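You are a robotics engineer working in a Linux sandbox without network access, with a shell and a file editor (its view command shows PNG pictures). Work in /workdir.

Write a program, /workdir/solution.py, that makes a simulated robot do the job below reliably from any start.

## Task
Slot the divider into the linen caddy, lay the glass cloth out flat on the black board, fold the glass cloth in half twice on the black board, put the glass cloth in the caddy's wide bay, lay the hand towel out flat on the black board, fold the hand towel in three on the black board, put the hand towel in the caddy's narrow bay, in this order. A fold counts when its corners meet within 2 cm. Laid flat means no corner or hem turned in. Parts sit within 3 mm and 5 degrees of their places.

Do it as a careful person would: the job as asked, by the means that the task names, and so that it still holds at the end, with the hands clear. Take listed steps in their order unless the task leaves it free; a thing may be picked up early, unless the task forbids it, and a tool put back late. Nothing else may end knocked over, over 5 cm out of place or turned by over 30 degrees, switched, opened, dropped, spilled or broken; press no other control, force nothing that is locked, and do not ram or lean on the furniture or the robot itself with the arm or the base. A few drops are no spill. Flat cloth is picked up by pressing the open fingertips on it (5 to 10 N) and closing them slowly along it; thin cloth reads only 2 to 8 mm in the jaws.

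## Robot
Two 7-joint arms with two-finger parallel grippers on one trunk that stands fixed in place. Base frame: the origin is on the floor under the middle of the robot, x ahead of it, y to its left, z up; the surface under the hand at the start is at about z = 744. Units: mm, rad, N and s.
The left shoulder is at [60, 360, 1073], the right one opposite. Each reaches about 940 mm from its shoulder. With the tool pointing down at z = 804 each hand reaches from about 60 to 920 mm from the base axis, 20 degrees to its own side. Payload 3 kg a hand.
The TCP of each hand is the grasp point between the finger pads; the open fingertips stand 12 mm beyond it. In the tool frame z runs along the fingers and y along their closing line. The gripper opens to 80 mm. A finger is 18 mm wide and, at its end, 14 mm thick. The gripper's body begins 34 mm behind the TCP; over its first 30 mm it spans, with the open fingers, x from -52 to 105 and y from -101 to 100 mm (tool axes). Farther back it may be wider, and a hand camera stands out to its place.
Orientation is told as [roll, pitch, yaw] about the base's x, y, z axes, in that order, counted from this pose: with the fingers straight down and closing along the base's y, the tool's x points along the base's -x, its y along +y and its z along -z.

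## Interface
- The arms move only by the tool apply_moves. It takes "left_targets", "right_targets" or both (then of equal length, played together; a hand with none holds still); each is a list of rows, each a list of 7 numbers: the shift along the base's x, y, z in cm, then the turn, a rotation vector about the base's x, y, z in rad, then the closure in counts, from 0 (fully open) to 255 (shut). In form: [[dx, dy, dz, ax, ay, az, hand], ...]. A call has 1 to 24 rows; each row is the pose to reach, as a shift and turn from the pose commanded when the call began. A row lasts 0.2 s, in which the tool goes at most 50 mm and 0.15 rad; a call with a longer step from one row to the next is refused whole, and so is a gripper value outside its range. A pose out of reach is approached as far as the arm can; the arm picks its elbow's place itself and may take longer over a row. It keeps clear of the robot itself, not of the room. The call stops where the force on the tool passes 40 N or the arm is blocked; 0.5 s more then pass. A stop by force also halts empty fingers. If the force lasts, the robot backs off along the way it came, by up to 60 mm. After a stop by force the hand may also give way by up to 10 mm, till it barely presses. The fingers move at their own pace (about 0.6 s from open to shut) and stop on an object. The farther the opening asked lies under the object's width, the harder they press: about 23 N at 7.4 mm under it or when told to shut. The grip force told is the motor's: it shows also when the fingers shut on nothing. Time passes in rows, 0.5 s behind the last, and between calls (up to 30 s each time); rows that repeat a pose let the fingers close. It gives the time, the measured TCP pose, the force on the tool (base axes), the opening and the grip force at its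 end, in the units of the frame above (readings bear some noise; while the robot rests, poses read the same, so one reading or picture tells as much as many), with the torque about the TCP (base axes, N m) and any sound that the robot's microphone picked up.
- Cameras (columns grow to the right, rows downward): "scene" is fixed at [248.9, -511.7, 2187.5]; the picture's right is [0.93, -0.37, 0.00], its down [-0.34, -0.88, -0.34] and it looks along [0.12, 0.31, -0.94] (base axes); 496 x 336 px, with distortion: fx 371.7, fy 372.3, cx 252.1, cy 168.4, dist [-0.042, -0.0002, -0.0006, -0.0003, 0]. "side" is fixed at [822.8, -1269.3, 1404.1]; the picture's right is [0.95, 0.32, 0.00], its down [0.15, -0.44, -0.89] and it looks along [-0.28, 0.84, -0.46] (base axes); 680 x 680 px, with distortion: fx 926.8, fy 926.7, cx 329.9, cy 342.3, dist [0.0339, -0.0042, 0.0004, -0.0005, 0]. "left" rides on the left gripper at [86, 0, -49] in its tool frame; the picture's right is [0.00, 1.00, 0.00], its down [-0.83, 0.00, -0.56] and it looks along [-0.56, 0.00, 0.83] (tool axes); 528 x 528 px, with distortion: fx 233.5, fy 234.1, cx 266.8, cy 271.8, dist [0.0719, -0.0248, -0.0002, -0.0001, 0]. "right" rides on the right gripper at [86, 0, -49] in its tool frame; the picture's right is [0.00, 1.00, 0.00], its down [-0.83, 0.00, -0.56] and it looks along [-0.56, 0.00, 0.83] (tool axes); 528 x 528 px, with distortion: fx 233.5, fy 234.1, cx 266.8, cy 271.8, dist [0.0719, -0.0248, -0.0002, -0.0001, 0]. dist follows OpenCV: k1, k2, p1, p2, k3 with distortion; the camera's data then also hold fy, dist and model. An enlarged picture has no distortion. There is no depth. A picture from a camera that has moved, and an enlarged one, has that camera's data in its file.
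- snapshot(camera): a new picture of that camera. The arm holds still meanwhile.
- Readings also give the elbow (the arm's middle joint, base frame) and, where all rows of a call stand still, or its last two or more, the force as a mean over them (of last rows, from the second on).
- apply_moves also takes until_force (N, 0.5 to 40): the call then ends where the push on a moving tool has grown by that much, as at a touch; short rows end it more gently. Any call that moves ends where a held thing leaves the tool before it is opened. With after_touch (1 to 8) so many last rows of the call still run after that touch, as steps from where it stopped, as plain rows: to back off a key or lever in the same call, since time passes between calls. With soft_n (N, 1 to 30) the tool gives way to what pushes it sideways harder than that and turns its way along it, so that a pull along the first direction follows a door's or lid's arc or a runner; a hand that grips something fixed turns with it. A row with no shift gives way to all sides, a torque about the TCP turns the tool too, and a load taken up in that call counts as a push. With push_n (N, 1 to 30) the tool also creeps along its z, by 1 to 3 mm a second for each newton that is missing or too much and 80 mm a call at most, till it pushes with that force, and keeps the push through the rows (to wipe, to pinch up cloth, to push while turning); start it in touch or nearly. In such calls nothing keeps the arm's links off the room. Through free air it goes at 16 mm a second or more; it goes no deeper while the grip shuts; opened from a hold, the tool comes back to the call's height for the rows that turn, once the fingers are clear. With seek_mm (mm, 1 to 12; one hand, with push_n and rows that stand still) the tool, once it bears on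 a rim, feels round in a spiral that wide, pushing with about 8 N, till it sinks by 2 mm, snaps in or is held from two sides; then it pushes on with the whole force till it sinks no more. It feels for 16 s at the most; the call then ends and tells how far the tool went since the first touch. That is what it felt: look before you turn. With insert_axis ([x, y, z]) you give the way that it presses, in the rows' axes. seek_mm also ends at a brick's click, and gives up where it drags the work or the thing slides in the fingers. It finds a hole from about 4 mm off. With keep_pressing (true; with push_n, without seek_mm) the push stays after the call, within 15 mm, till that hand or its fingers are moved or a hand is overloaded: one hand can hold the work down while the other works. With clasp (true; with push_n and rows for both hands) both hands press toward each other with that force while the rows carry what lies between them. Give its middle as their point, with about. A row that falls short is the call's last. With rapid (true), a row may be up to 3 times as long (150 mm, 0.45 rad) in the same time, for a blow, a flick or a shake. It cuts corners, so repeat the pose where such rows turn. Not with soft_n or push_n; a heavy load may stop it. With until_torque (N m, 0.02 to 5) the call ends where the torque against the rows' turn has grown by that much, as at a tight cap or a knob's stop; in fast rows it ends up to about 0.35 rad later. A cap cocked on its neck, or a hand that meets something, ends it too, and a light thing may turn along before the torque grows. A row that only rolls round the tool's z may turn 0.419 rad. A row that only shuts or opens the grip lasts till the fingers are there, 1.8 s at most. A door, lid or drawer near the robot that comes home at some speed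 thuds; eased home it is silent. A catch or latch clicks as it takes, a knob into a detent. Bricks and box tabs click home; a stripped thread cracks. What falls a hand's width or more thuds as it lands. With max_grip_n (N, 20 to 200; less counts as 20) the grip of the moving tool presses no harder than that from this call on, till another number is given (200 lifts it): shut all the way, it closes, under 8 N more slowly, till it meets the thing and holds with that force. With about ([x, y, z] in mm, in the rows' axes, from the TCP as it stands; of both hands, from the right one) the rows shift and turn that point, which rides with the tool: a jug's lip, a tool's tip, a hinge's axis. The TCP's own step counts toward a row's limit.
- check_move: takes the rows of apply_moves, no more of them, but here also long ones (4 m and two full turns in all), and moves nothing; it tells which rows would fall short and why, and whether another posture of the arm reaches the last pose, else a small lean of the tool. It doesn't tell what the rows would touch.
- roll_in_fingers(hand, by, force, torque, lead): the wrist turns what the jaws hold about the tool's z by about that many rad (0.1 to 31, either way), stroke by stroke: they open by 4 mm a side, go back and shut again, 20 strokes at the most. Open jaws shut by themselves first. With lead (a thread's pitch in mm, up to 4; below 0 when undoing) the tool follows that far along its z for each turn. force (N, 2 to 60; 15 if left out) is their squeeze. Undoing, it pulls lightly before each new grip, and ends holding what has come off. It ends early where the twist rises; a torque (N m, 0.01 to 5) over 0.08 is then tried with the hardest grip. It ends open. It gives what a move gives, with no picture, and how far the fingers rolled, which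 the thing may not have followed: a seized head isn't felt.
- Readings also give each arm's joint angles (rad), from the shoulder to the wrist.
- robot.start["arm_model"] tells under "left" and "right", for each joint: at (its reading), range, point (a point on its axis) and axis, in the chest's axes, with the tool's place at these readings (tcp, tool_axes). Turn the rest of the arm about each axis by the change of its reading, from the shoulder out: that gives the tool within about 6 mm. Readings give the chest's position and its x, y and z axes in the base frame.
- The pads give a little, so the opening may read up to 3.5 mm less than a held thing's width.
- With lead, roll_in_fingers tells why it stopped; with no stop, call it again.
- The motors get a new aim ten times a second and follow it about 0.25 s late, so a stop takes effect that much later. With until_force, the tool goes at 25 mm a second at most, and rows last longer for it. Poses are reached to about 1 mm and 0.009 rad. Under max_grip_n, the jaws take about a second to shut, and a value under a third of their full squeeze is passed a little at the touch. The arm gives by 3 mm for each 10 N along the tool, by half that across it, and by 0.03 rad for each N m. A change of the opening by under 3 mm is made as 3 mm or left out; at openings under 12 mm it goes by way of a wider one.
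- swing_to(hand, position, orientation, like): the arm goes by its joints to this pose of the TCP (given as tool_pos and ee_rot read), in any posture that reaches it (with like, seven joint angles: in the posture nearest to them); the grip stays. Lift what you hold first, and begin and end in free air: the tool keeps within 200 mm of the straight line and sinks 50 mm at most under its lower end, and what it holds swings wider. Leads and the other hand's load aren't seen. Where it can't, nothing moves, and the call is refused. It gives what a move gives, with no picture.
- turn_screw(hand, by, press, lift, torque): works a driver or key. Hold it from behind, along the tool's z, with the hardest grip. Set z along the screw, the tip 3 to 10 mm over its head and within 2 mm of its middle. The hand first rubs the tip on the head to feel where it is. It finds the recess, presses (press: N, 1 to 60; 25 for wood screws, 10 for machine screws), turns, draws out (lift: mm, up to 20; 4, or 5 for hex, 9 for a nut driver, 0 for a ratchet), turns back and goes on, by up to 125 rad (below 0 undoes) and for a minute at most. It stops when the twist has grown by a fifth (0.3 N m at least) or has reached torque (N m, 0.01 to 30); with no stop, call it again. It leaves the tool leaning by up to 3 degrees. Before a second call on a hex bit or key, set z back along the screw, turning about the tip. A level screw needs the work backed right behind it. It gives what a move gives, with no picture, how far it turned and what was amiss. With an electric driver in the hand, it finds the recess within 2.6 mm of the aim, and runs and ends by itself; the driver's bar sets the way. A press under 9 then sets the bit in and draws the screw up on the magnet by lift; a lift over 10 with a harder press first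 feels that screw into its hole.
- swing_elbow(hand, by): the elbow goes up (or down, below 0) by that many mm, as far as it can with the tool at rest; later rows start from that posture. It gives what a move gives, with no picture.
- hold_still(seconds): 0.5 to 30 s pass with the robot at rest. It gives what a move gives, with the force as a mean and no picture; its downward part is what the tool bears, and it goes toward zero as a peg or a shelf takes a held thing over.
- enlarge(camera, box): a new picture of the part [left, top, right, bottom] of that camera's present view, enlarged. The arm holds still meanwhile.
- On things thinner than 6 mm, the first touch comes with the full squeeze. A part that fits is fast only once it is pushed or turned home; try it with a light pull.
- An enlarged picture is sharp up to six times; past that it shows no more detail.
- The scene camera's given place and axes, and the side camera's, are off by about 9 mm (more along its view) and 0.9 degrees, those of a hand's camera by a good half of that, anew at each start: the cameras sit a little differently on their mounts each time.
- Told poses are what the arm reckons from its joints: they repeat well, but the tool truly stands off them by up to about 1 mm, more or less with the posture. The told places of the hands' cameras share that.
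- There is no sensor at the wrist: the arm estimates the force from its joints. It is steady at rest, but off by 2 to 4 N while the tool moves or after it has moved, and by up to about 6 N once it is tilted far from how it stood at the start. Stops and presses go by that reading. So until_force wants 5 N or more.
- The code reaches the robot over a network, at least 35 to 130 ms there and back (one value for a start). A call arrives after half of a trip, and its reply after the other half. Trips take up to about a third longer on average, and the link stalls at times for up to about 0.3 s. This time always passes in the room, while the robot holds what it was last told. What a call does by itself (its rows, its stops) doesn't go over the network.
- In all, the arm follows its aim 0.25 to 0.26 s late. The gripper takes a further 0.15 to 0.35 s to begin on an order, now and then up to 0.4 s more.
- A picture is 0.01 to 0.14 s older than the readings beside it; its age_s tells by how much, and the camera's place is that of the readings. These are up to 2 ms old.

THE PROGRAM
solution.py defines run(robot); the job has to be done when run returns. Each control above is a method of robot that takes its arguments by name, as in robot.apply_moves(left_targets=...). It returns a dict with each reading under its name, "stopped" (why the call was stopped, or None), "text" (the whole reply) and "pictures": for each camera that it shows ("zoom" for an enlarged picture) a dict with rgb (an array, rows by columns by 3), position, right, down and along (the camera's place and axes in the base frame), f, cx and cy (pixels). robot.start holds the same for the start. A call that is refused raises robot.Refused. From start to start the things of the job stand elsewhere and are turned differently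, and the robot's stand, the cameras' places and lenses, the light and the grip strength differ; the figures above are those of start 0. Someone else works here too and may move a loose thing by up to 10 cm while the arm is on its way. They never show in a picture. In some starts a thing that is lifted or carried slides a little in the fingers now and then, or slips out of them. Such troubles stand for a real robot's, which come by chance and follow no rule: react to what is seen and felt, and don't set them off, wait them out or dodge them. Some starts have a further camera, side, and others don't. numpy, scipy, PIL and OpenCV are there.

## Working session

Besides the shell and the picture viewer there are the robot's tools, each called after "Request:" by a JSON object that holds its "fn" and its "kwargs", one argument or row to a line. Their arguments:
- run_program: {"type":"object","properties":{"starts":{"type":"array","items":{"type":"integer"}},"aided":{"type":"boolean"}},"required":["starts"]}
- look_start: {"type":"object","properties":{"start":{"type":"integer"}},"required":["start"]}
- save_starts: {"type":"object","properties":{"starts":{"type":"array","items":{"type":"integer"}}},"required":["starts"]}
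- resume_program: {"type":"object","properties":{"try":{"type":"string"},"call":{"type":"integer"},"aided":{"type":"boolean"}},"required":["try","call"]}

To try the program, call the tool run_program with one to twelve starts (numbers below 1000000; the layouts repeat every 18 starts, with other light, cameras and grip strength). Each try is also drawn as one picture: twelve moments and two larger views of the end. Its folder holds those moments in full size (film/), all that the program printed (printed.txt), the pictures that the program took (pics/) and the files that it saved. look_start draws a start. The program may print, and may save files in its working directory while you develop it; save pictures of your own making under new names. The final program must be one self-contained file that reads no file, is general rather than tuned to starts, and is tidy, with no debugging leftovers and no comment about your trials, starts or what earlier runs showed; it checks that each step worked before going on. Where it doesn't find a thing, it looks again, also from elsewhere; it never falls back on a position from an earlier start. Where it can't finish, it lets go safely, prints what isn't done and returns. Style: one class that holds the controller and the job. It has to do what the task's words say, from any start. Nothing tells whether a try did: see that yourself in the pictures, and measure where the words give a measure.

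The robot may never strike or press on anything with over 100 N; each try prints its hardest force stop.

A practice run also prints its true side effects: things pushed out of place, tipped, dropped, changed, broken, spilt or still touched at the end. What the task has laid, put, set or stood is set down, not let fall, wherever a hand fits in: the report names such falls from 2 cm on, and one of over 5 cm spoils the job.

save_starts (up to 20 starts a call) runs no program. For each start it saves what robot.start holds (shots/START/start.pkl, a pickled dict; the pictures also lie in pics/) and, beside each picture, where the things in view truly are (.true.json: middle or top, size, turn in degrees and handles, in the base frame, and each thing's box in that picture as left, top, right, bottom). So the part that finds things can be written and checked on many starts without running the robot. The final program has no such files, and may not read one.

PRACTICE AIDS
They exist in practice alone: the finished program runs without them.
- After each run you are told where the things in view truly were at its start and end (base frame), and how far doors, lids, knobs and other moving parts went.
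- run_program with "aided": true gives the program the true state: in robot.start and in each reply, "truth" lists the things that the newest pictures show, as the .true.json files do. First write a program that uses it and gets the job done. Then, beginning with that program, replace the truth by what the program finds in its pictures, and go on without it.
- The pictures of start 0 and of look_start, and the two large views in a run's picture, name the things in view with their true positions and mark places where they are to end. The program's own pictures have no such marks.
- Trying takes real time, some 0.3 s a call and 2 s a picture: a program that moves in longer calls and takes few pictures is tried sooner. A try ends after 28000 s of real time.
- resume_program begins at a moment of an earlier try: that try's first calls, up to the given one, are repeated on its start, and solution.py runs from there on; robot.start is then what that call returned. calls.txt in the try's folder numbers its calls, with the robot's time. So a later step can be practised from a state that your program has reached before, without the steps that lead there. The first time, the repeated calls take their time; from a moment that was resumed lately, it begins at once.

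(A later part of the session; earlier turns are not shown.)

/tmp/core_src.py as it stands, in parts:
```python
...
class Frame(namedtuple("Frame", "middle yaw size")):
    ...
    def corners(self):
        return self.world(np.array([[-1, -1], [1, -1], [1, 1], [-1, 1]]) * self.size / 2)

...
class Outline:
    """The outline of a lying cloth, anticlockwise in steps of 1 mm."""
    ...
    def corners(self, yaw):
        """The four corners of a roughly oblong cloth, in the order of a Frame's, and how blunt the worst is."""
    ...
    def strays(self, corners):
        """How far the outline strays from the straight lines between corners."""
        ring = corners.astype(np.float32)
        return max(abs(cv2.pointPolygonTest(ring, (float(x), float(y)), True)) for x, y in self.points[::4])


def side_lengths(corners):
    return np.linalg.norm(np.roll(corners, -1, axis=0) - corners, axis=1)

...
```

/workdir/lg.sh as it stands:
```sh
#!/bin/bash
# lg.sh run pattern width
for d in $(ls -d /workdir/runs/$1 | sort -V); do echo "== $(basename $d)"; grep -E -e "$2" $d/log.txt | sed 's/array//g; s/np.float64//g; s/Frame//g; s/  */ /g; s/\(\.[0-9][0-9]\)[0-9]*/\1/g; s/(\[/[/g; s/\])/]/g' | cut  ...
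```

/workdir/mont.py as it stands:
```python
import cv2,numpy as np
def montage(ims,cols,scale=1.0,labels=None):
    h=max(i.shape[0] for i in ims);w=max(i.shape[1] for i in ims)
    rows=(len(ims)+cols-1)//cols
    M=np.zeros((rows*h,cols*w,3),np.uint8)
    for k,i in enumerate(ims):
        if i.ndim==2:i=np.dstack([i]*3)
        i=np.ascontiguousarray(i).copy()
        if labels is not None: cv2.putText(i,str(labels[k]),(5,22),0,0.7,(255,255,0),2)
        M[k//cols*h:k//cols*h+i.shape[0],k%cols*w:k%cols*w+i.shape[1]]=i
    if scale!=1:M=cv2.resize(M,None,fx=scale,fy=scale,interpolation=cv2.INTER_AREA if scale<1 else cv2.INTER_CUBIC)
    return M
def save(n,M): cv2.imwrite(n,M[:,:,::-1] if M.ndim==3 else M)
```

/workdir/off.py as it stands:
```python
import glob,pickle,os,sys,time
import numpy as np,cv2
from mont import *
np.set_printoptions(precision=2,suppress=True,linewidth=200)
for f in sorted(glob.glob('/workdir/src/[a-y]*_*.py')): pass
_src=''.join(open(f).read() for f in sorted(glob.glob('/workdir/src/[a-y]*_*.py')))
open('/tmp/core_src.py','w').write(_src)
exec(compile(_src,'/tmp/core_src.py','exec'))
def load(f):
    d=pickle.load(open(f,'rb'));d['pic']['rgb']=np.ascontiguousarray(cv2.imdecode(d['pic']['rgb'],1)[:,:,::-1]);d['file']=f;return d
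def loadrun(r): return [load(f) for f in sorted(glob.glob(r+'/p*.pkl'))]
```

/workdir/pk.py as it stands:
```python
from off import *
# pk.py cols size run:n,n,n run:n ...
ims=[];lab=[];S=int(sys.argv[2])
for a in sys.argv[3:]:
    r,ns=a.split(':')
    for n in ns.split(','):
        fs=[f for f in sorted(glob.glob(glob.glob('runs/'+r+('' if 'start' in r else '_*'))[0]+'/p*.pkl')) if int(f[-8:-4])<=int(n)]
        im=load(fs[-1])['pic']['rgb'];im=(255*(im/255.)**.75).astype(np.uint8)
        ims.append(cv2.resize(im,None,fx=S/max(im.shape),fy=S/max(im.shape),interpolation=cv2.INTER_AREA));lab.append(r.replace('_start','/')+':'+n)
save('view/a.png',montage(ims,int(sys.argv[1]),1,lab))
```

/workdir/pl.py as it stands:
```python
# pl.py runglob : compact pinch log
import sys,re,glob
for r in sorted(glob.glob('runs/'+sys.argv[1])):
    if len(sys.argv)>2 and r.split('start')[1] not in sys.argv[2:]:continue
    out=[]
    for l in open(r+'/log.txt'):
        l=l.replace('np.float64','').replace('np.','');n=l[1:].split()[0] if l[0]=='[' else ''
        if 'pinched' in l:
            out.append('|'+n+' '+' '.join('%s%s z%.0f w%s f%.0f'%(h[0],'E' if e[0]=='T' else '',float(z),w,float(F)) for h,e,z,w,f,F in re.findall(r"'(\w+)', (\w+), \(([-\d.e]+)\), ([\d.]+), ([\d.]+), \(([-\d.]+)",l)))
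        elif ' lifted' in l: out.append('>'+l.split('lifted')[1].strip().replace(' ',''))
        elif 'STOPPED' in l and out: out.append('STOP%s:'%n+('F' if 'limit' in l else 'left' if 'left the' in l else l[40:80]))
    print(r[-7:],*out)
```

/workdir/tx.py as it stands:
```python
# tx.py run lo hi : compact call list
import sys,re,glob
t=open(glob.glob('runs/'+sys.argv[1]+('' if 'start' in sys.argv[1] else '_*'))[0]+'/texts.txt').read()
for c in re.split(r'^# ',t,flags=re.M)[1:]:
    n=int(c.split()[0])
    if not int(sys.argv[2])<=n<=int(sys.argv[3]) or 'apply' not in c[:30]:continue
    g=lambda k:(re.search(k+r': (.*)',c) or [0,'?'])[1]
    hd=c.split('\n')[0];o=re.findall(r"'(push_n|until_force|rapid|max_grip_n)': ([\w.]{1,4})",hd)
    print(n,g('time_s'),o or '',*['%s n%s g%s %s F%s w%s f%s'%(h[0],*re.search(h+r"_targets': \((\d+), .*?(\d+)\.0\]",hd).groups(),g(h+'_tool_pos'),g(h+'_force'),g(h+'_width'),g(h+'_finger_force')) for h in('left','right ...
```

```bash
cd /workdir; ./lg.sh '023*' 'X |sides|EXC|STOP|held|Error' 220
```

```text
== 023_start27
[5 249|8] sides [429.6 311.2 429.1 315.9] 3.54
[7 254|16] X hover 0.0 7 [0.01, -0.02] [-0.00, -0.00] [6.3, 8.0] [-0.1 -0.4]
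[8 256|20] X press [0.18, 0.25] [0.00, 0.00] [1.8, 3.0] [6.6 5.4]
[9 257|27] X shut [0.05, 0.14] [0.00, -0.0] [1.9, 3.1] [7.8 8.8] [1.8, 2.1]
[10 258|31] X lifted [1.8, 2.1]
[12 258|34] DBG held {'at': [[ 333. , -233.5, 767.9], [ 411.9, -515.6, 771.1]]} [[794, -432, 747], [717, -137, 754], [332, -227, 776], [403, -519, 763]] 0.92
[18 264|52] sides [425.9 313.6 421.1 300.9] 3.53
[20 270|57] X hover 0.02 7 [-0.02, 0.30] [0.02, 0.02] [6.5, 6.6] [ 0.7 -0.1]
[21 271|62] X press [0.19, 0.19] [0.02, 0.02] [1.5, 1.6] [7. 7.2]
[22 273|68] X shut [0.05, 0.19] [0.02, 0.02] [1.6, 2.0] [6.1 7.1] [2.1, 2.1]
[23 274|71] X lifted [2.1, 2.1]
[25 274|75] DBG held {'at': [[ 324.8, -243.6, 769.2], [ 391.3, -511.9, 770.9]]} [[781, -437, 747], [706, -141, 754], [322, -232, 781], [394, -524, 774]] 0.93
[31 281|95] sides [423.2 315.2 408.4 304.9] 3.51
[33 287|103] X hover 0.04 7 [0.06, 0.36] [0.04, 0.04] [6.1, 7.1] [ 0.1 -1.4]
[34 289|109] X press [-0.00, 0.07] [0.04, 0.03] [0.9, 2.5] [6.4 5.8]
[35 295|131] X shut [-0.04, 0.23] [0.03, 0.03] [1.6, 2.8] [7.3 5.7] [3.1, 2.4]
[36 296|135] X lifted [2.8, 2.4]
[38 296|137] DBG held {'at': [[ 324.1, -242. , 768.8], [ 382.2, -518.4, 772.1]]} [[771, -445, 746], [700, -146, 753], [321, -229, 765], [384, -527, 771]] 0.94
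[41 300|148] STOPPED stopped in row 2 (right hand): the arm was blocked (arm near the robot's body); the commanded pose is now the measured one
[45 309|163] sides [417.1 315.5 400.3 313.4] 3.39
[47 314|170] X hover 0.06 7 [0.10, 0.01] [0.05, 0.05] [5.6, 7.5] [ 0.1 -0.5]
[48 315|177] X press [0.09, -0.24] [0.06, 0.05] [0.3, 3.0] [8.6 5.7]
[49 321|207] X shut [-0.07, 0.27] [0.06, 0.05] [1.6, 2.6] [3.5 2.8] [2.8, 2.4]
[50 322|211] X lifted [2.8, 2.4]
[52 322|215] DBG held {'at': [[ 323.2, -238.1, 768.9], [ 377.8, -521.5, 772.6]]} [[761, -442, 746], [685, -146, 753], [316, -224, 751], [379, -530, 772]] 0.92
[58 329|235] sides [414.7 314.8 385.3 315.7] 3.40
[60 335|241] X hover -0.02 7 [0.03, 0.19] [-0.02, -0.02] [6.6, 7.4] [-0.5 0. ]
[61 336|247] X press [0.28, 0.19] [-0.01, -0.01] [2.2, 3.4] [6.5 3.2]
[62 339|257] X shut [-0.07, 0.17] [-0.01, -0.01] [5.1, 3.3] [7.4 0.7] [2.8, 2.4]
[63 340|261] X lifted [1.8, 2.4]
[65 340|264] DBG held {'at': [[ 323.1, -234.9, 770.4], [ 371.5, -523.7, 771.5]]} [[745, -454, 746], [675, -155, 753], [314, -227, 746], [374, -532, 773]] 0.89
[71 348|288] sides [413.4 315.7 372.2 314.8] 3.20
[73 355|299] X hover 0.01 10 [0.02, 0.11] [0.01, 0.01] [5.4, 7.5] [-0.4 -0.9]
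[74 357|307] STOPPED stopped in row 5 (right hand): the force on the tool passed its limit at 40 N (the readings are from after the stop); the commanded pose is now the measured one
[74 357|307] X press [-0.01, 0.38] [0.01, 0.01] [1.7, 2.6] [-0.3 2.9]
[75 361|326] STOPPED stopped in row 1 (right hand): the force on the tool passed its limit at 40 N (the readings are from after the stop); the commanded pose is now the measured one
[75 361|326] X shut [-0.04, 0.16] [0.01, 0.02] [2.1, 2.9] [0.5 0.2] [3.5, 2.4]
[76 363|334] X lifted [3.5, 2.4]
[78 363|338] DBG held {'at': [[ 325.2, -240.6, 770.5], [ 358.7, -525.3, 771.7]]} [[733, -459, 746], [663, -160, 753], [325, -226, 756], [360, -534, 769]] 0.88
[84 370|358] sides [416.2 315.6 359.1 308.3] 3.13
[86 377|369] X hover 0.01 5 [0.05, 0.31] [0.01, 0.01] [5.8, 6.8] [ 0.1 -0.2]
[87 379|374] X press [-0.07, 0.24] [0.01, 0.01] [1.6, 2.1] [3.6 3.1]
[88 384|397] X shut [-0.05, 0.25] [0.01, 0.01] [1.8, 2.4] [5. 4.9] [2.8, 2.4]
[89 385|400] X lifted [2.4, 2.4]
[91 385|403] DBG held {'at': [[ 322.4, -239.5, 769.5], [ 339.8, -520.8, 771.6]]} [[721, -465, 746], [653, -165, 753], [307, -231, 741], [342, -534, 772]] 0.89
```

```bash
cd /workdir && python3 ov.py 4 380 023 27; python3 tx.py 023_start27 73 75 | cut -c1-400 | head -30
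```

```text
73 354.6  l n3 g128 [316.1, -239.4, 761.4] F[-0.6, -1.1, -0.4] w39.5 f0.0 r n3 g128 [347.4, -524.2, 763.3] F[-0.1, -0.8, -0.9] w39.9 f0.1 
74 356.7 [('push_n', '10')] l n5 g128 [317.0, -240.6, 757.7] F[-0.8, -0.4, -0.3] w39.5 f0.7 r n5 g128 [348.1, -524.9, 758.5] F[-3.0, 0.3, 2.9] w39.9 f0.0 STOP
75 361.0 [('push_n', '10')] l n2 g255 [317.3, -242.0, 758.1] F[-0.3, 0.9, 0.5] w3.5 f9.6 r n2 g255 [348.6, -525.0, 758.7] F[-3.1, 2.0, 0.2] w2.4 f41.8 STOP
```

View /workdir/view/a.png

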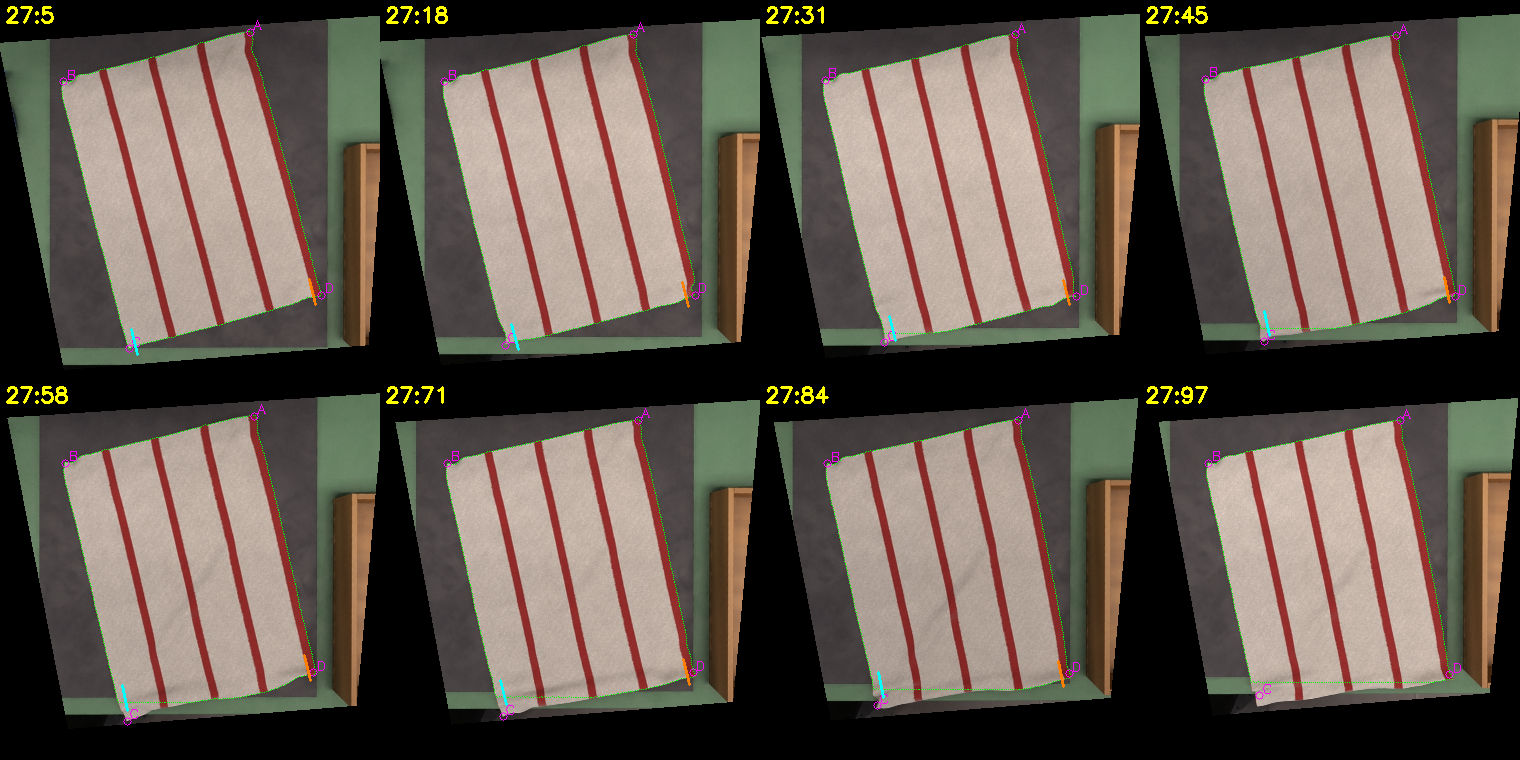

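```bash
cd /workdir && grep -A22 -E "^# (40|41) " runs/023_start27/texts.txt | grep -E "^#|right_(joint|elbow|tool|ee)|stop" | cut -c1-260; python3 pk.py 6 250 023_start27:11,12,24,25,37,38,51,52,64,65,77,78
```

```text
# 40 apply_moves {'left_targets': (1, [0.0, 0.0, 0.0, 0.0, 0.0, 0.0, 64.0]), 'right_targets': (1, [0.0, 0.0, 0.0, 0.0, 0.0, 0.0, 64.0])} 
right_tool_pos: [372.9, -519.3, 763.2]
right_ee_rot: [-0.039, 0.12, 1.794]
right_joint angles: [1.475, -0.564, -2.241, 2.684, -1.682, 0.456, -1.011]
right_elbow: [103.8, -577.1, 1312.9]
# 41 apply_moves {'left_targets': (3, [-1.17, -0.28, 11.0, -0.0, 0.0, 0.0, 64.0]), 'right_targets': (3, [-1.17, -0.28, 11.0, 0.0, -0.0, -0.0, 64.0])} 
right_tool_pos: [362.1, -521.2, 814.7]
right_ee_rot: [-0.038, 0.12, 1.796]
right_joint angles: [1.414, -0.204, -2.14, 2.829, -1.218, 0.223, -1.347]
right_elbow: [111.9, -477.0, 1373.0]
stops so far: 2, the hardest at 40 N
```

View /workdir/view/a.png

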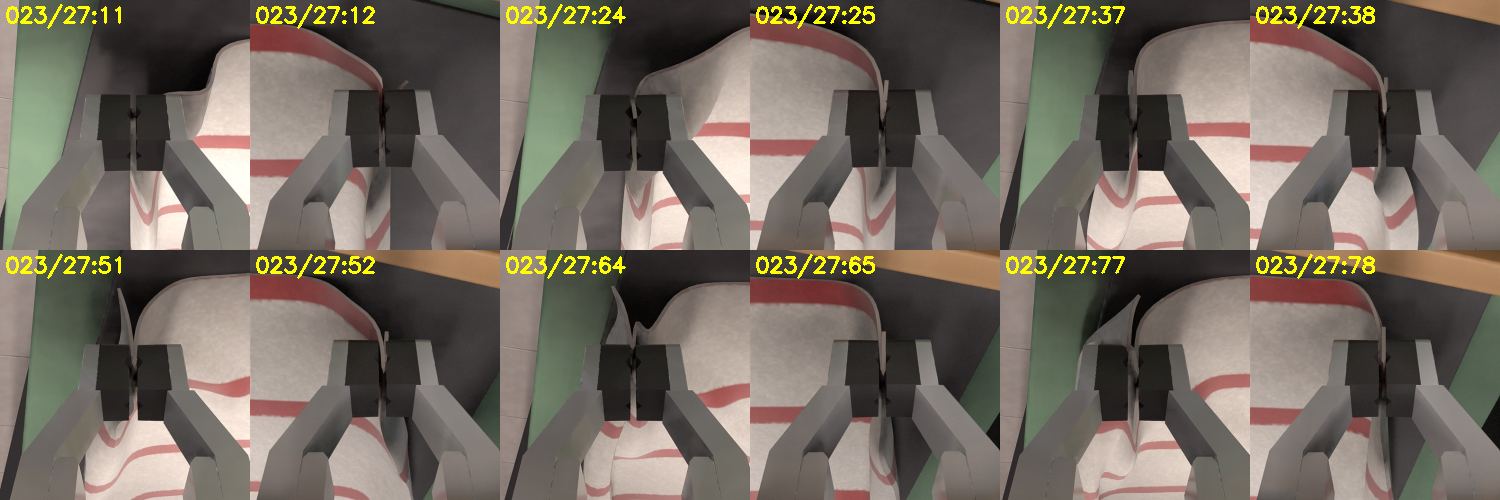

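```bash
cd /workdir && python3 ov.py 6 310 022 33 32; python3 pl.py '022*' 32 33
```

```text
start32 |58 rE z4 w2.0 f6 >[2.0] STOP70:F |71 l z0 w3.0 f-2 r z1 w3.5 f2 >[3.0,3.5] |84 rE z4 w0.0 f2 >[0.0] STOP93:F |93 l z-0 w3.2 f-1 r z0 w25.0 f3 >[3.2,1.8] |105 rE z2 w0.0 f23 >[0.0] |114 rE z3 w2.5 f6 >[2.5] STOP125:F |126 l z0 w3.0 f1 r z2 w3.0 f5 >[3.0,3.0] STOP139:F |140 l z0 w4.0 f-2 r z1 w3.5 f2 >[4.0,3.5] STOP152:F |152 r z1 w4.2 f2 >[4.2]
start33 |50 rE z10 w1.7 f9 >[1.7] |62 l z7 w2.5 f6 rE z3 w1.4 f7 >[2.5,1.4] |77 lE z2 w0.0 f6 rE z4 w0.0 f7 >[0.0,0.0] |86 l z-2 w5.6 f7 rE z3 w0.0 f7 >[5.3,0.0] |96 rE z3 w0.0 f2 >[0.0] |105 rE z8 w3.9 f7 >[2.0] STOP116:F |116 lE z3 w2.5 f2 r z1 w3.1 f2 >[2.5,2.8] |128 lE z5 w2.0 f8 r z6 w2.5 f7 >[2.0,2.5] |143 lE z5 w2.0 f6 r z3 w3.9 f6 >[2.0,3.9]
```

View /workdir/view/a.png

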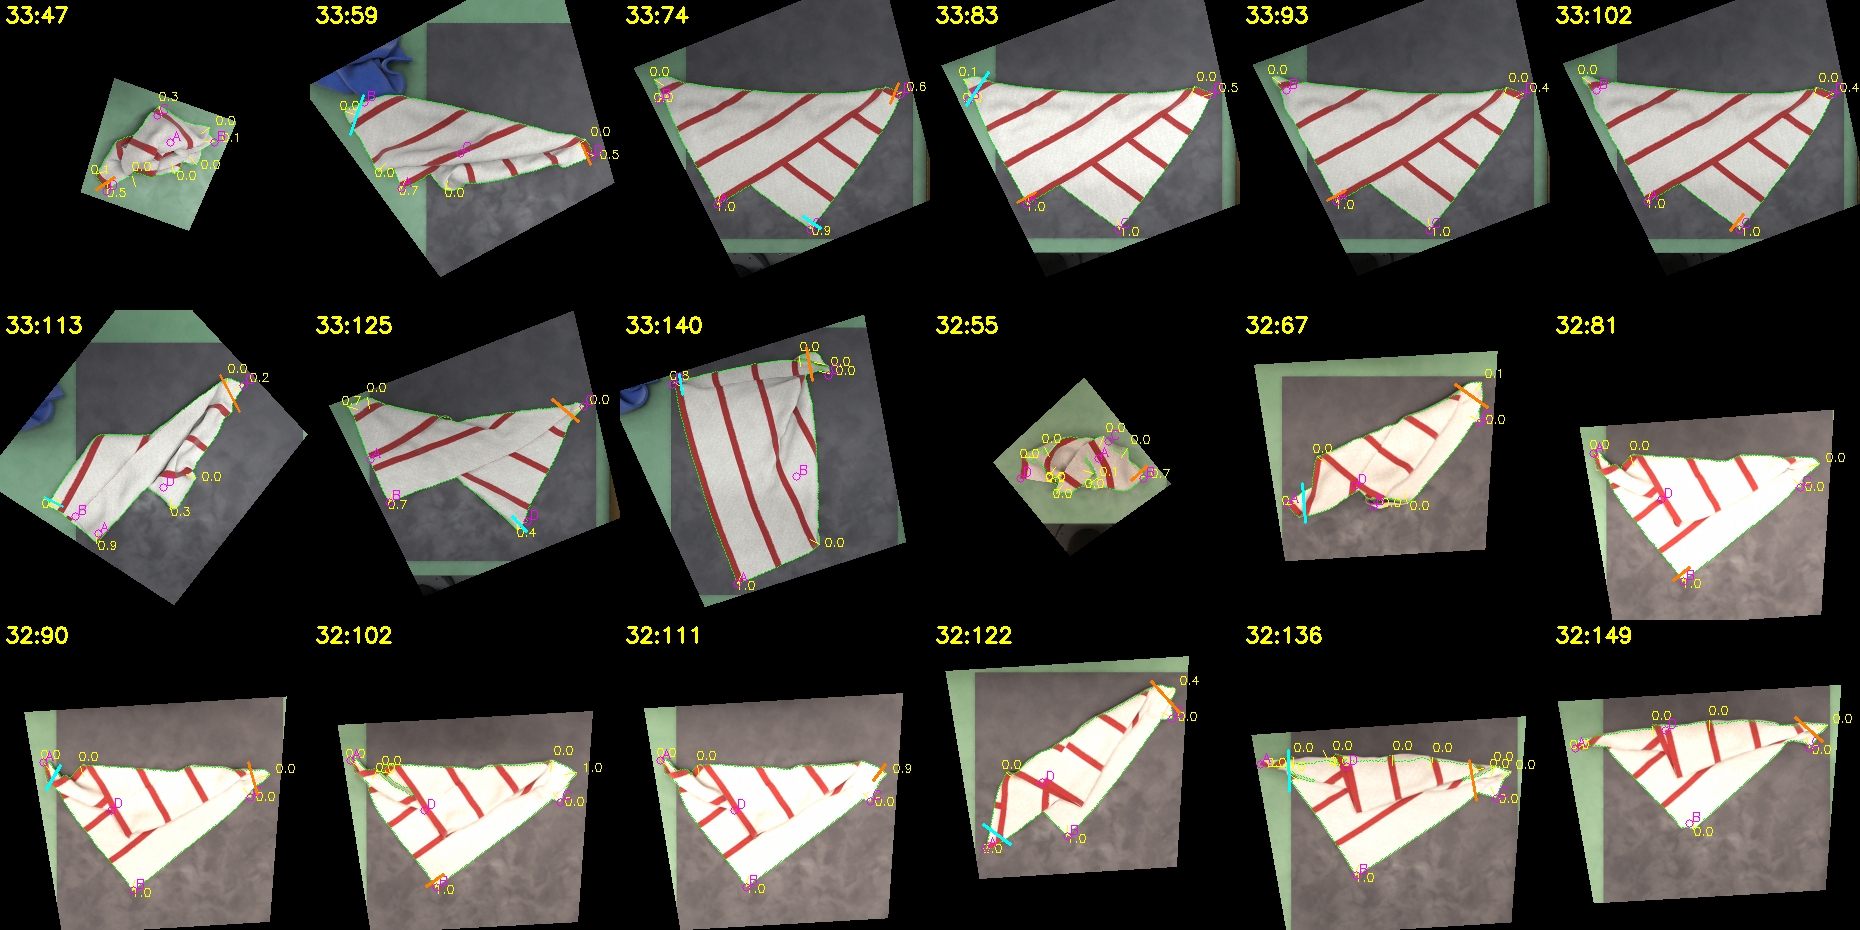

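```bash
cd /workdir && cat off.py t9.py | head -90; ./lg.sh '022_start32' 'option|flat' 200; python3 ov.py 7 270 022 18 34 27
```

```text
import glob,pickle,os,sys,time
import numpy as np,cv2
from mont import *
np.set_printoptions(precision=2,suppress=True,linewidth=200)
for f in sorted(glob.glob('/workdir/src/[a-y]*_*.py')): pass
_src=''.join(open(f).read() for f in sorted(glob.glob('/workdir/src/[a-y]*_*.py')))
open('/tmp/core_src.py','w').write(_src)
exec(compile(_src,'/tmp/core_src.py','exec'))
def load(f):
    d=pickle.load(open(f,'rb'));d['pic']['rgb']=np.ascontiguousarray(cv2.imdecode(d['pic']['rgb'],1)[:,:,::-1]);d['file']=f;return d
def loadrun(r): return [load(f) for f in sorted(glob.glob(r+'/p*.pkl'))]
from off import *
import re
def mkview(p):
    e=p['extra'];v=View(p['pic'],e['mount'][p['cam']],e['tint'][p['cam']]);table=Frame(*e['table'])
    rgb=v.rgb;top=is_green(cv2.blur(rgb,(5,5)))&prism_mask(v,table,TABLE_Z,TABLE_Z)
    if top.sum()>200:v.gain=v.gain*100/np.percentile(rgb[top][:,1],60)
    return v
def cases(pat='runs/012*'):
    for r in sorted(glob.glob(pat)):
        ns=[int(m) for m in re.findall(r'^\[(\d+) \S+ caddy',open(r+'/log.txt').read(),re.M)]
        L=re.findall(r'caddy Frame\(middle=array\(\[ *([-\d.]+) *, *([-\d.]+) *\]\), yaw=np.float64\(([-\d.e]+)',open(r+'/log.txt').read())
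        for i,(n,l) in enumerate(zip(ns,L)):
            p=load(r+'/p%04d.pkl'%n);yield r,i,n,p,mkview(p),Frame(np.array(l[:2],float),float(l[2]),CADDY_SIZE)
if __name__=='__main__':
    ims=[];lab=[]
    for r,i,n,p,v,c in cases():
        k=int(r.split('start')[1])
        if (k,i) not in [(0,1),(1,4),(10,1),(14,1),(15,1),(16,1),(2,1),(2,2),(3,1),(4,1),(5,1),(5,3),(6,1),(8,1)]:continue
        pl=Plan(v,c.middle,200,RIM_Z,400/220);rgb=cv2.GaussianBlur(pl.rgb,(0,0),1)
        l=np.log(rgb+3);a=l[...,0]-l[...,1];b=l[...,1]-l[...,2]
        ins=c.outside(pl.xy)<-20
        f=(a-b);f=f-np.median(f[ins])
        ims+=[np.clip(pl.rgb*170/np.median(pl.rgb[ins][:,0]),0,255).astype(np.uint8),np.clip(100+f*800,0,255).astype(np.uint8)];lab+=['%d:%d'%(k,n),'']
    save('view/a.png',montage(ims,6,1,lab))
== 022_start32
[55 71|175] flat? [-232. -228.1 -196.5 -256.4] 90.64 9.84 35.95 0.12 274.61
[67 97|346] flat? [-210.1 51.3 -274.1 -0.3] -55.59 20.98 77.61 0.32 -10.39
[67 97|347] option 0.2 [[ 773.3, -536. ], [ 537.6, -161.1]] 518.92 0.65
[81 125|533] flat? [-293.3 26.5 -1.3 -64.3] 76.17 17.90 26.89 0.44 24.75
[81 125|537] option 0.52 [[ 652. , -126.5], [ 404. , -298.1]] 302.0 None
[90 142|572] flat? [-289.6 24.3 -2. -76.4] 78.85 11.95 24.37 0.43 24.29
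[90 142|574] option 0.38 [[ 650.9, -127.2], [ 403.8, -298.4]] 302.0 None
[90 142|575] option 0.05 [[ 628.8, -562.6], [ 650.9, -127.2]] 422.0 1.02
[102 170|757] flat? [-256.2 -29.9 -7.3 -72.1] 101.69 2.70 64.31 0.43 30.33
[111 182|793] flat? [-254.8 -31.3 -7.7 -72.9] 104.72 3.14 26.12 0.43 29.89
[122 203|959] flat? [-236.1 -3.9 -202.4 25.9] -111.52 11.11 65.39 0.35 -21.56
[122 203|960] option 0.2 [[ 753.4, -537.5], [ 445. , -173.2]] 518.92 0.38
[136 235|1191] flat? [-278.5 12.9 -35.1 -59.5] 114.22 25.77 30.89 0.41 35.61
[136 235|1193] option 0.18 [[ 638.6, -115. ], [ 428.1, -276.3]] 302.0 None
[136 235|1193] option 0.13 [[ 634.5, -523.3], [ 638.6, -115. ]] 422.0 0.58
[149 266|1452] flat? [-252.4 61.1 -288.3 32.8] -35.97 2.29 160.58 0.36 53.72
 raise Trouble("the %s would not lie flat" % cloth.name)
<run_path>.Trouble: the glass cloth would not lie flat
```

View /workdir/view/a.png

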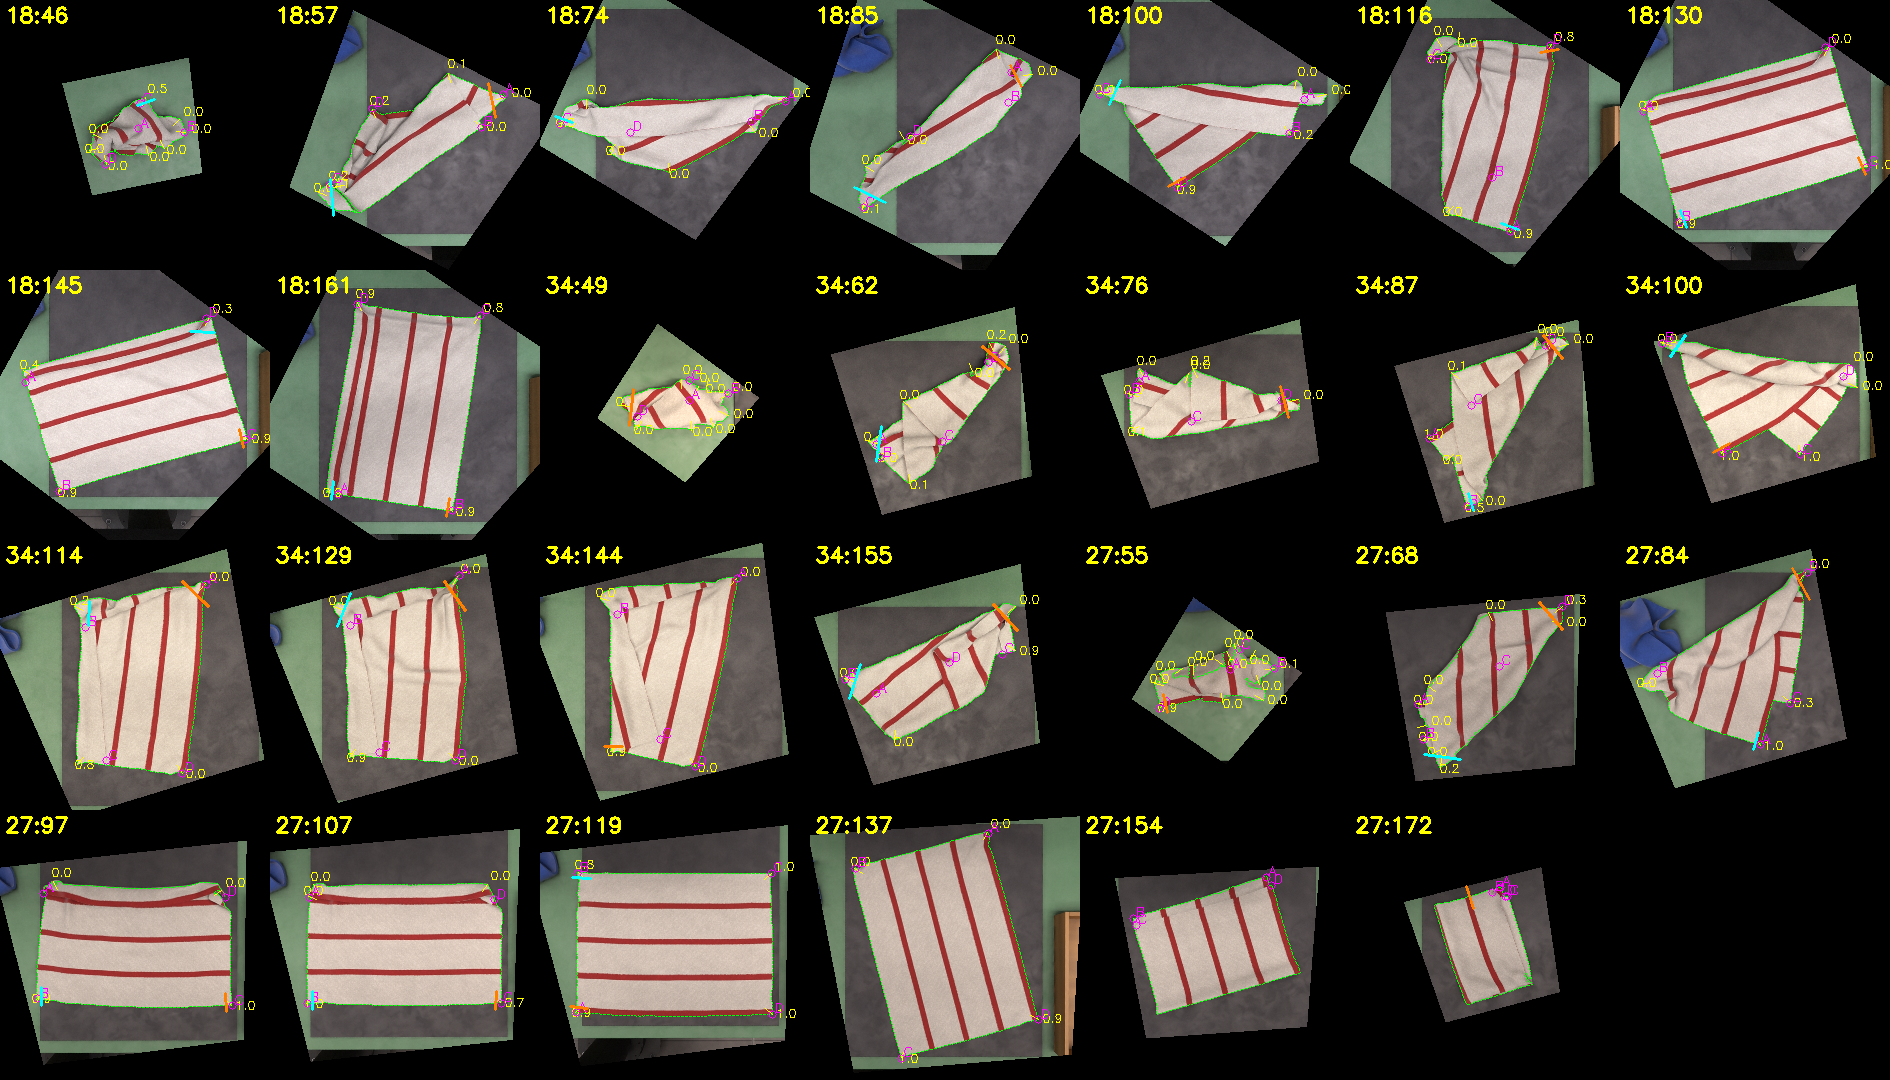

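```bash
cd /workdir && cat fd.py; python3 fd.py '022*' | cut -c1-250; grep -E "DBG|pinched|lifted|laid" runs/022_start27/log.txt | tail -32 | sed 's/np.float64//g; s/array//g' | cut -c1-330
```

```text
# fold data: held corner vs fingertips
from off import *
for r in sorted(glob.glob('runs/'+sys.argv[1])):
    D=[pickle.load(open(f,'rb')) for f in sorted(glob.glob(r+'/d*.pkl'))]
    for i,d in enumerate(D):
        if d['tag']!='fold down':continue
        L=[e for e in D[i:] if e['tag']=='look'];top=[e for e in D[:i] if e['tag']=='fold top'][-1]
        if not L or not L[0]['truth']:continue
        C=np.array(L[0]['truth']['own_corners']);w=d['way'];ax=np.array([w,normal_of(w)])
        lips=[]
        for a in d['at']:
            q=C[np.argmin(np.linalg.norm(C[:,:2]-a[:2]-25*w,axis=1)-.5*C[:,2])];lips.append([*((q[:2]-a[:2])@ax.T),q[2]-744])
        print(r[-2:],d['n'],L[0]['cloth'][0],'lip',np.round(lips).astype(int).tolist(),'shift',[None if s is None else (s@ax.T).round().astype(int).tolist() for s in top['shifts'].values()],'sides',L[0]['sides'].round().astype(int),'C',((C[:,:2]-np.array(L[0]['corners'])[0])@ax.T).round().astype(int).tolist())
19 106 h lip [[34, -3, 17], [21, 12, 10]] shift [None, None] sides [231 250 240 258] C [[230, 17], [216, 262], [99, 254], [112, 13]]
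19 122 h lip [[-8, 12, 20], [-12, 0, 20]] shift [[7, -2], [9, 11]] sides [116 261 118 257] C [[105, 261], [108, 16], [12, 17], [9, 251]]
21 142 h lip [[6, -8, 12], [2, 9, 26]] shift [None, None] sides [270 250 268 255] C [[89, 243], [95, 0], [266, -20], [288, 225]]
21 158 h lip [[13, -1, 22], [-12, -13, 28]] shift [[11, -5], None] sides [160 247 137 260] C [[103, 9], [65, 246], [145, 238], [116, -3]]
22 131 h lip [[17, -8, 10], [14, 10, 9]] shift [None, None] sides [241 250 242 260] C [[237, 8], [230, 255], [100, 257], [113, 13]]
22 147 h lip [[20, 11, 22], [16, -3, 25]] shift [[7, -2], [17, 18]] sides [125 267 122 257] C [[109, 257], [114, 11], [16, 1], [11, 243]]
23 127 h lip [[14, -8, 10], [14, 8, 8]] shift [None, None] sides [241 253 246 257] C [[106, 253], [112, 9], [240, -1], [242, 247]]
23 143 h lip [[-11, 15, 18], [-12, 1, 20]] shift [[9, -7], [9, 13]] sides [131 257 125 254] C [[24, 0], [9, 242], [99, 257], [105, 11]]
24 112 h lip [[11, 6, 26], [2, -7, 12]] shift [None, None] sides [253 252 237 257] C [[230, 263], [251, 18], [91, -4], [106, 234]]
26 117 h lip [[17, -7, 11], [20, 10, 10]] shift [None, None] sides [249 250 238 259] C [[113, 250], [105, 7], [247, 11], [242, 258]]
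26 133 h lip [[13, -6, 20], [-3, -10, 31]] shift [[15, -15], [13, -11]] sides [118 270 129 249] C [[16, 12], [38, 248], [136, 229], [110, -10]]
27 147 g lip [[28, 15, 7], [37, -4, 3]] shift [[25, -4], [16, 7]] sides [227 312 219 330] C [[225, 20], [209, 326], [195, 326], [202, 15]]
27 164 g lip [[31, -3, 3], [24, 180, 4]] shift [[6, 3], [15, 13]] sides [152 226 150 233] C [[149, 228], [126, 216], [158, 203], [152, 205]]
28 95 h lip [[11, 6, 11], [19, -10, 20]] shift [None, None] sides [234 250 256 255] C [[245, 241], [233, -4], [105, 15], [94, 250]]
28 112 h lip [[10, 1, 21], [-11, 10, 20]] shift [[3, 0], [13, -7]] sides [134 257 117 257] C [[126, 18], [88, 257], [-9, 239], [23, 3]]
[101 178|711] lifted [1.8, 0.0]
[107 185|735] DBG look {} [[621, -110, 769], [392, -96, 748], [393, -526, 749], [618, -505, 762]] 0.84
[107 185|736] DBG pair {} [[621, -110, 769], [392, -96, 748], [393, -526, 749], [618, -505, 762]] 0.84
[110 194|762] pinched [('left', True, (1.8107323116506677), 1.8, 41.9, (7.4)), ('right', True, (5.247136139957092), 1.8, 42.3, (8.8))]
[111 195|767] lifted [1.8, 1.8]
[112 197|787] DBG taut {} [[195, -90, 759], [254, -98, 1061], [253, -521, 1054], [224, -509, 756]] 0.17
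[114 202|827] laid Frame(middle=([ 514.5, -307.7]), yaw=(-0.0013230213947336101), size=([302., 422.])) [(1.8, (0.00538516171220533)), (1.8, (0.002828426181936488))]
[119 208|850] DBG look {} [[345, -90, 746], [652, -95, 754], [655, -523, 745], [342, -526, 745]] 0.98
[119 208|852] DBG pair {} [[345, -90, 746], [652, -95, 754], [655, -523, 745], [342, -526, 745]] 0.98
[122 217|887] pinched [('left', True, (1.6145529374790613), 1.8, 42.5, (6.8)), ('right', True, (1.8095987200682657), 2.1, 42.0, (5.6))]
[123 218|894] lifted [1.8, 1.8]
[124 224|952] DBG taut {} [[284, -527, 1172], [227, -235, 1178], [236, -232, 748], [247, -523, 764]] 0.07
[126 229|1000] laid Frame(middle=([ 569.5, -312.8]), yaw=(0.1986769786052664), size=([422., 302.])) [(1.8, (0.24062129601741655)), (1.8, (0.0028284261819364878))]
[137 246|1073] DBG look {} [[813, -419, 748], [733, -127, 754], [314, -227, 746], [399, -531, 747]] 1.0
[140 251|1085] DBG fold hover {'seen': [([-7.2,  0.8]), ([ -5.6, -15.3])]} [[813, -419, 748], [733, -127, 754], [314, -227, 746], [399, -531, 747]] 1.0
[142 255|1107] pinched [('left', True, (5.012441651001836), 1.8, 42.1, (6.6)), ('right', True, (5.558081036195745), 2.8, 42.0, (9.2))]
[143 257|1122] lifted [1.8, 1.8]
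[146 259|1148] DBG fold top {'shifts': {'left': ([25.1,  2.9]), 'right': ([13.8, 10.5])}, 'far': {'left': ([ 617.7, -148.2]), 'right': ([ 702.3, -447.3])}} [[716, -437, 747], [634, -144, 754], [420, -201, 925], [504, -500, 924]] 0.59
[147 263|1179] DBG fold down {'at': [([ 616.3, -159.7,  754.1]), ([ 695.7, -435.7,  755.9])], 'way': ([1. , 0.3]), 'w': [1.8, 1.8]} [[729, -432, 748], [637, -139, 753], [614, -149, 755], [699, -447, 756]] 0.52
[154 275|1220] DBG look {'sides': ([227.4, 312. , 219.4, 330.4]), 'blunt': 2.56} [[732, -430, 747], [639, -138, 751], [625, -142, 748], [712, -441, 749]] 0.52
[157 279|1229] DBG fold hover {'seen': [([12. ,  6.8]), None]} [[732, -430, 747], [639, -138, 751], [625, -142, 748], [712, -441, 749]] 0.52
[159 283|1259] pinched [('left', True, (2.7385290443130543), 2.4, 41.6, (6.5)), ('right', True, (8.33124017644991), 3.5, 41.7, (8.8))]
[160 285|1275] lifted [2.1, 2.1]
[163 287|1310] DBG fold top {'shifts': {'left': ([ 4.7, -4.5]), 'right': ([ 16.6, -10.3])}, 'far': {'left': ([ 685. , -268.7]), 'right': ([ 471.4, -346.6])}} [[691, -271, 747], [619, -125, 877], [610, -129, 889], [670, -280, 751]] 0.29
[164 291|1345] DBG fold down {'at': [([ 667.4, -255.3,  757.8]), ([ 494.7, -321.3,  758.7])], 'way': ([ 0.3, -1. ]), 'w': [2.1, 2.1]} [[695, -283, 747], [669, -255, 756], [657, -255, 766], [673, -294, 746]] 0.27
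[172 302|1419] DBG look {'sides': ([152.2, 226.1, 150. , 233.3]), 'blunt': 1.93} [[695, -276, 746], [677, -258, 763], [674, -292, 748], [674, -286, 747]] 0.28
[172 302|1419] DBG pair {} [[695, -276, 746], [677, -258, 763], [674, -292, 748], [674, -286, 747]] 0.28
[175 309|1442] pinched [('right', True, (2.584865780356836), 1.0, 41.8, (6.5))]
[176 310|1448] lifted [0.7]
[178 313|1487] DBG carry {'w': 0.7} [[556, -319, 785], [555, -277, 1016], [645, -288, 745], [643, -292, 747]] 0.13
[181 322|1570] DBG carry {'w': 0.7} [[433, -745, 750], [549, -869, 757], [484, -624, 747], [498, -637, 748]] 0.24
[186 326|1595] DBG stowed {} [[434, -744, 749], [519, -884, 756], [484, -624, 747], [498, -637, 748]] 0.25
```

```bash
cd /workdir && cat > t13.py <<'EOF'
from off import *
for name in('glass cloth','hand towel'):
  for f in sorted(glob.glob('runs/0*/d*_look.pkl')):
    try:d=pickle.load(open(f,'rb'))
    except Exception: continue
    t=d.get('truth')
    if t and t['name']==name and t['lies_open']>.9 and '023' not in f:
        C=np.array(t['own_corners']);o=Outline(None,d['outline'],True);c,b=o.corners(0.)
        print(f[5:-9],name[0],t['lies_open'],np.sort(side_lengths(C)).round(),np.sort(side_lengths(c)).round(),round(b,1),round(o.strays(c)),round(o.area/100),C[:,2]-744)
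EOF
python3 t13.py | cut -c1-170; python3 -c "
import pickle;d=pickle.load(open('runs/022_start27/d0137_look.pkl','rb'));print(d['truth'])"
```

```text
012_start16/d0139 g 0.92 [308. 313. 373. 387.] [316. 317. 398. 402.] 3.9 6 1261 [ 1.  1.  7. 12.]
022_start27/d0119 g 0.98 [307. 313. 428. 436.] [312. 313. 424. 435.] 2.1 6 1365 [ 2. 10.  1.  1.]
022_start27/d0137 g 1.0 [303. 316. 429. 431.] [311. 316. 428. 430.] 3.5 6 1363 [ 4. 10.  2.  3.]
006_start1/d0076 h 0.97 [239. 239. 343. 355.] [241. 244. 347. 360.] 4.1 12 857 [ 4.  8. 13.  3.]
006_start17/d0077 h 0.97 [238. 245. 341. 357.] [246. 250. 347. 360.] 4.7 17 853 [16.  3.  9.  3.]
006_start9/d0060 h 0.97 [232. 242. 347. 356.] [237. 244. 349. 355.] 2.2 14 852 [3. 3. 3. 6.]
022_start19/d0096 h 1.0 [233. 246. 348. 353.] [236. 251. 360. 360.] 4.9 5 886 [8. 3. 9. 3.]
022_start21/d0132 h 0.97 [241. 247. 333. 346.] [239. 249. 338. 352.] 1.8 4 861 [7. 3. 3. 3.]
022_start22/d0097 h 0.94 [206. 247. 346. 356.] [213. 249. 355. 361.] 5.6 30 834 [7. 6. 7. 8.]
022_start22/d0109 h 1.0 [243. 245. 349. 355.] [246. 247. 358. 360.] 2.8 5 886 [7. 3. 3. 9.]
022_start22/d0121 h 1.0 [238. 247. 354. 356.] [244. 250. 359. 362.] 3.0 6 886 [3. 5. 3. 6.]
022_start23/d0105 h 0.95 [215. 245. 346. 356.] [217. 248. 349. 359.] 2.8 17 843 [8. 7. 3. 3.]
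022_start23/d0117 h 1.0 [239. 249. 352. 356.] [245. 253. 358. 361.] 3.5 4 890 [11. 11.  3.  3.]
022_start24/d0102 h 0.99 [242. 248. 338. 355.] [249. 249. 340. 359.] 4.0 13 873 [3. 3. 3. 3.]
022_start26/d0107 h 0.99 [241. 247. 341. 349.] [239. 250. 344. 353.] 2.9 5 865 [6. 4. 3. 3.]
022_start28/d0085 h 1.0 [236. 241. 349. 357.] [239. 244. 353. 359.] 1.3 6 880 [7. 9. 3. 7.]
{'name': 'glass cloth', 'centre': [566.0, -323.0, 745.0], 'corners': [[314.0, -227.0, 746.0], [399.0, -531.0, 747.0], [813.0, -419.0, 748.0], [733.0, -127.0, 754.0]], 'top_z': 756.0, 'own_corners': [[813.0, -419.0, 748.0], [733.0, -127.0, 754.0], [314.0, -227.0, 746.0], [399.0, -531.0, 747.0]], 'lies_open': 1.0}
```

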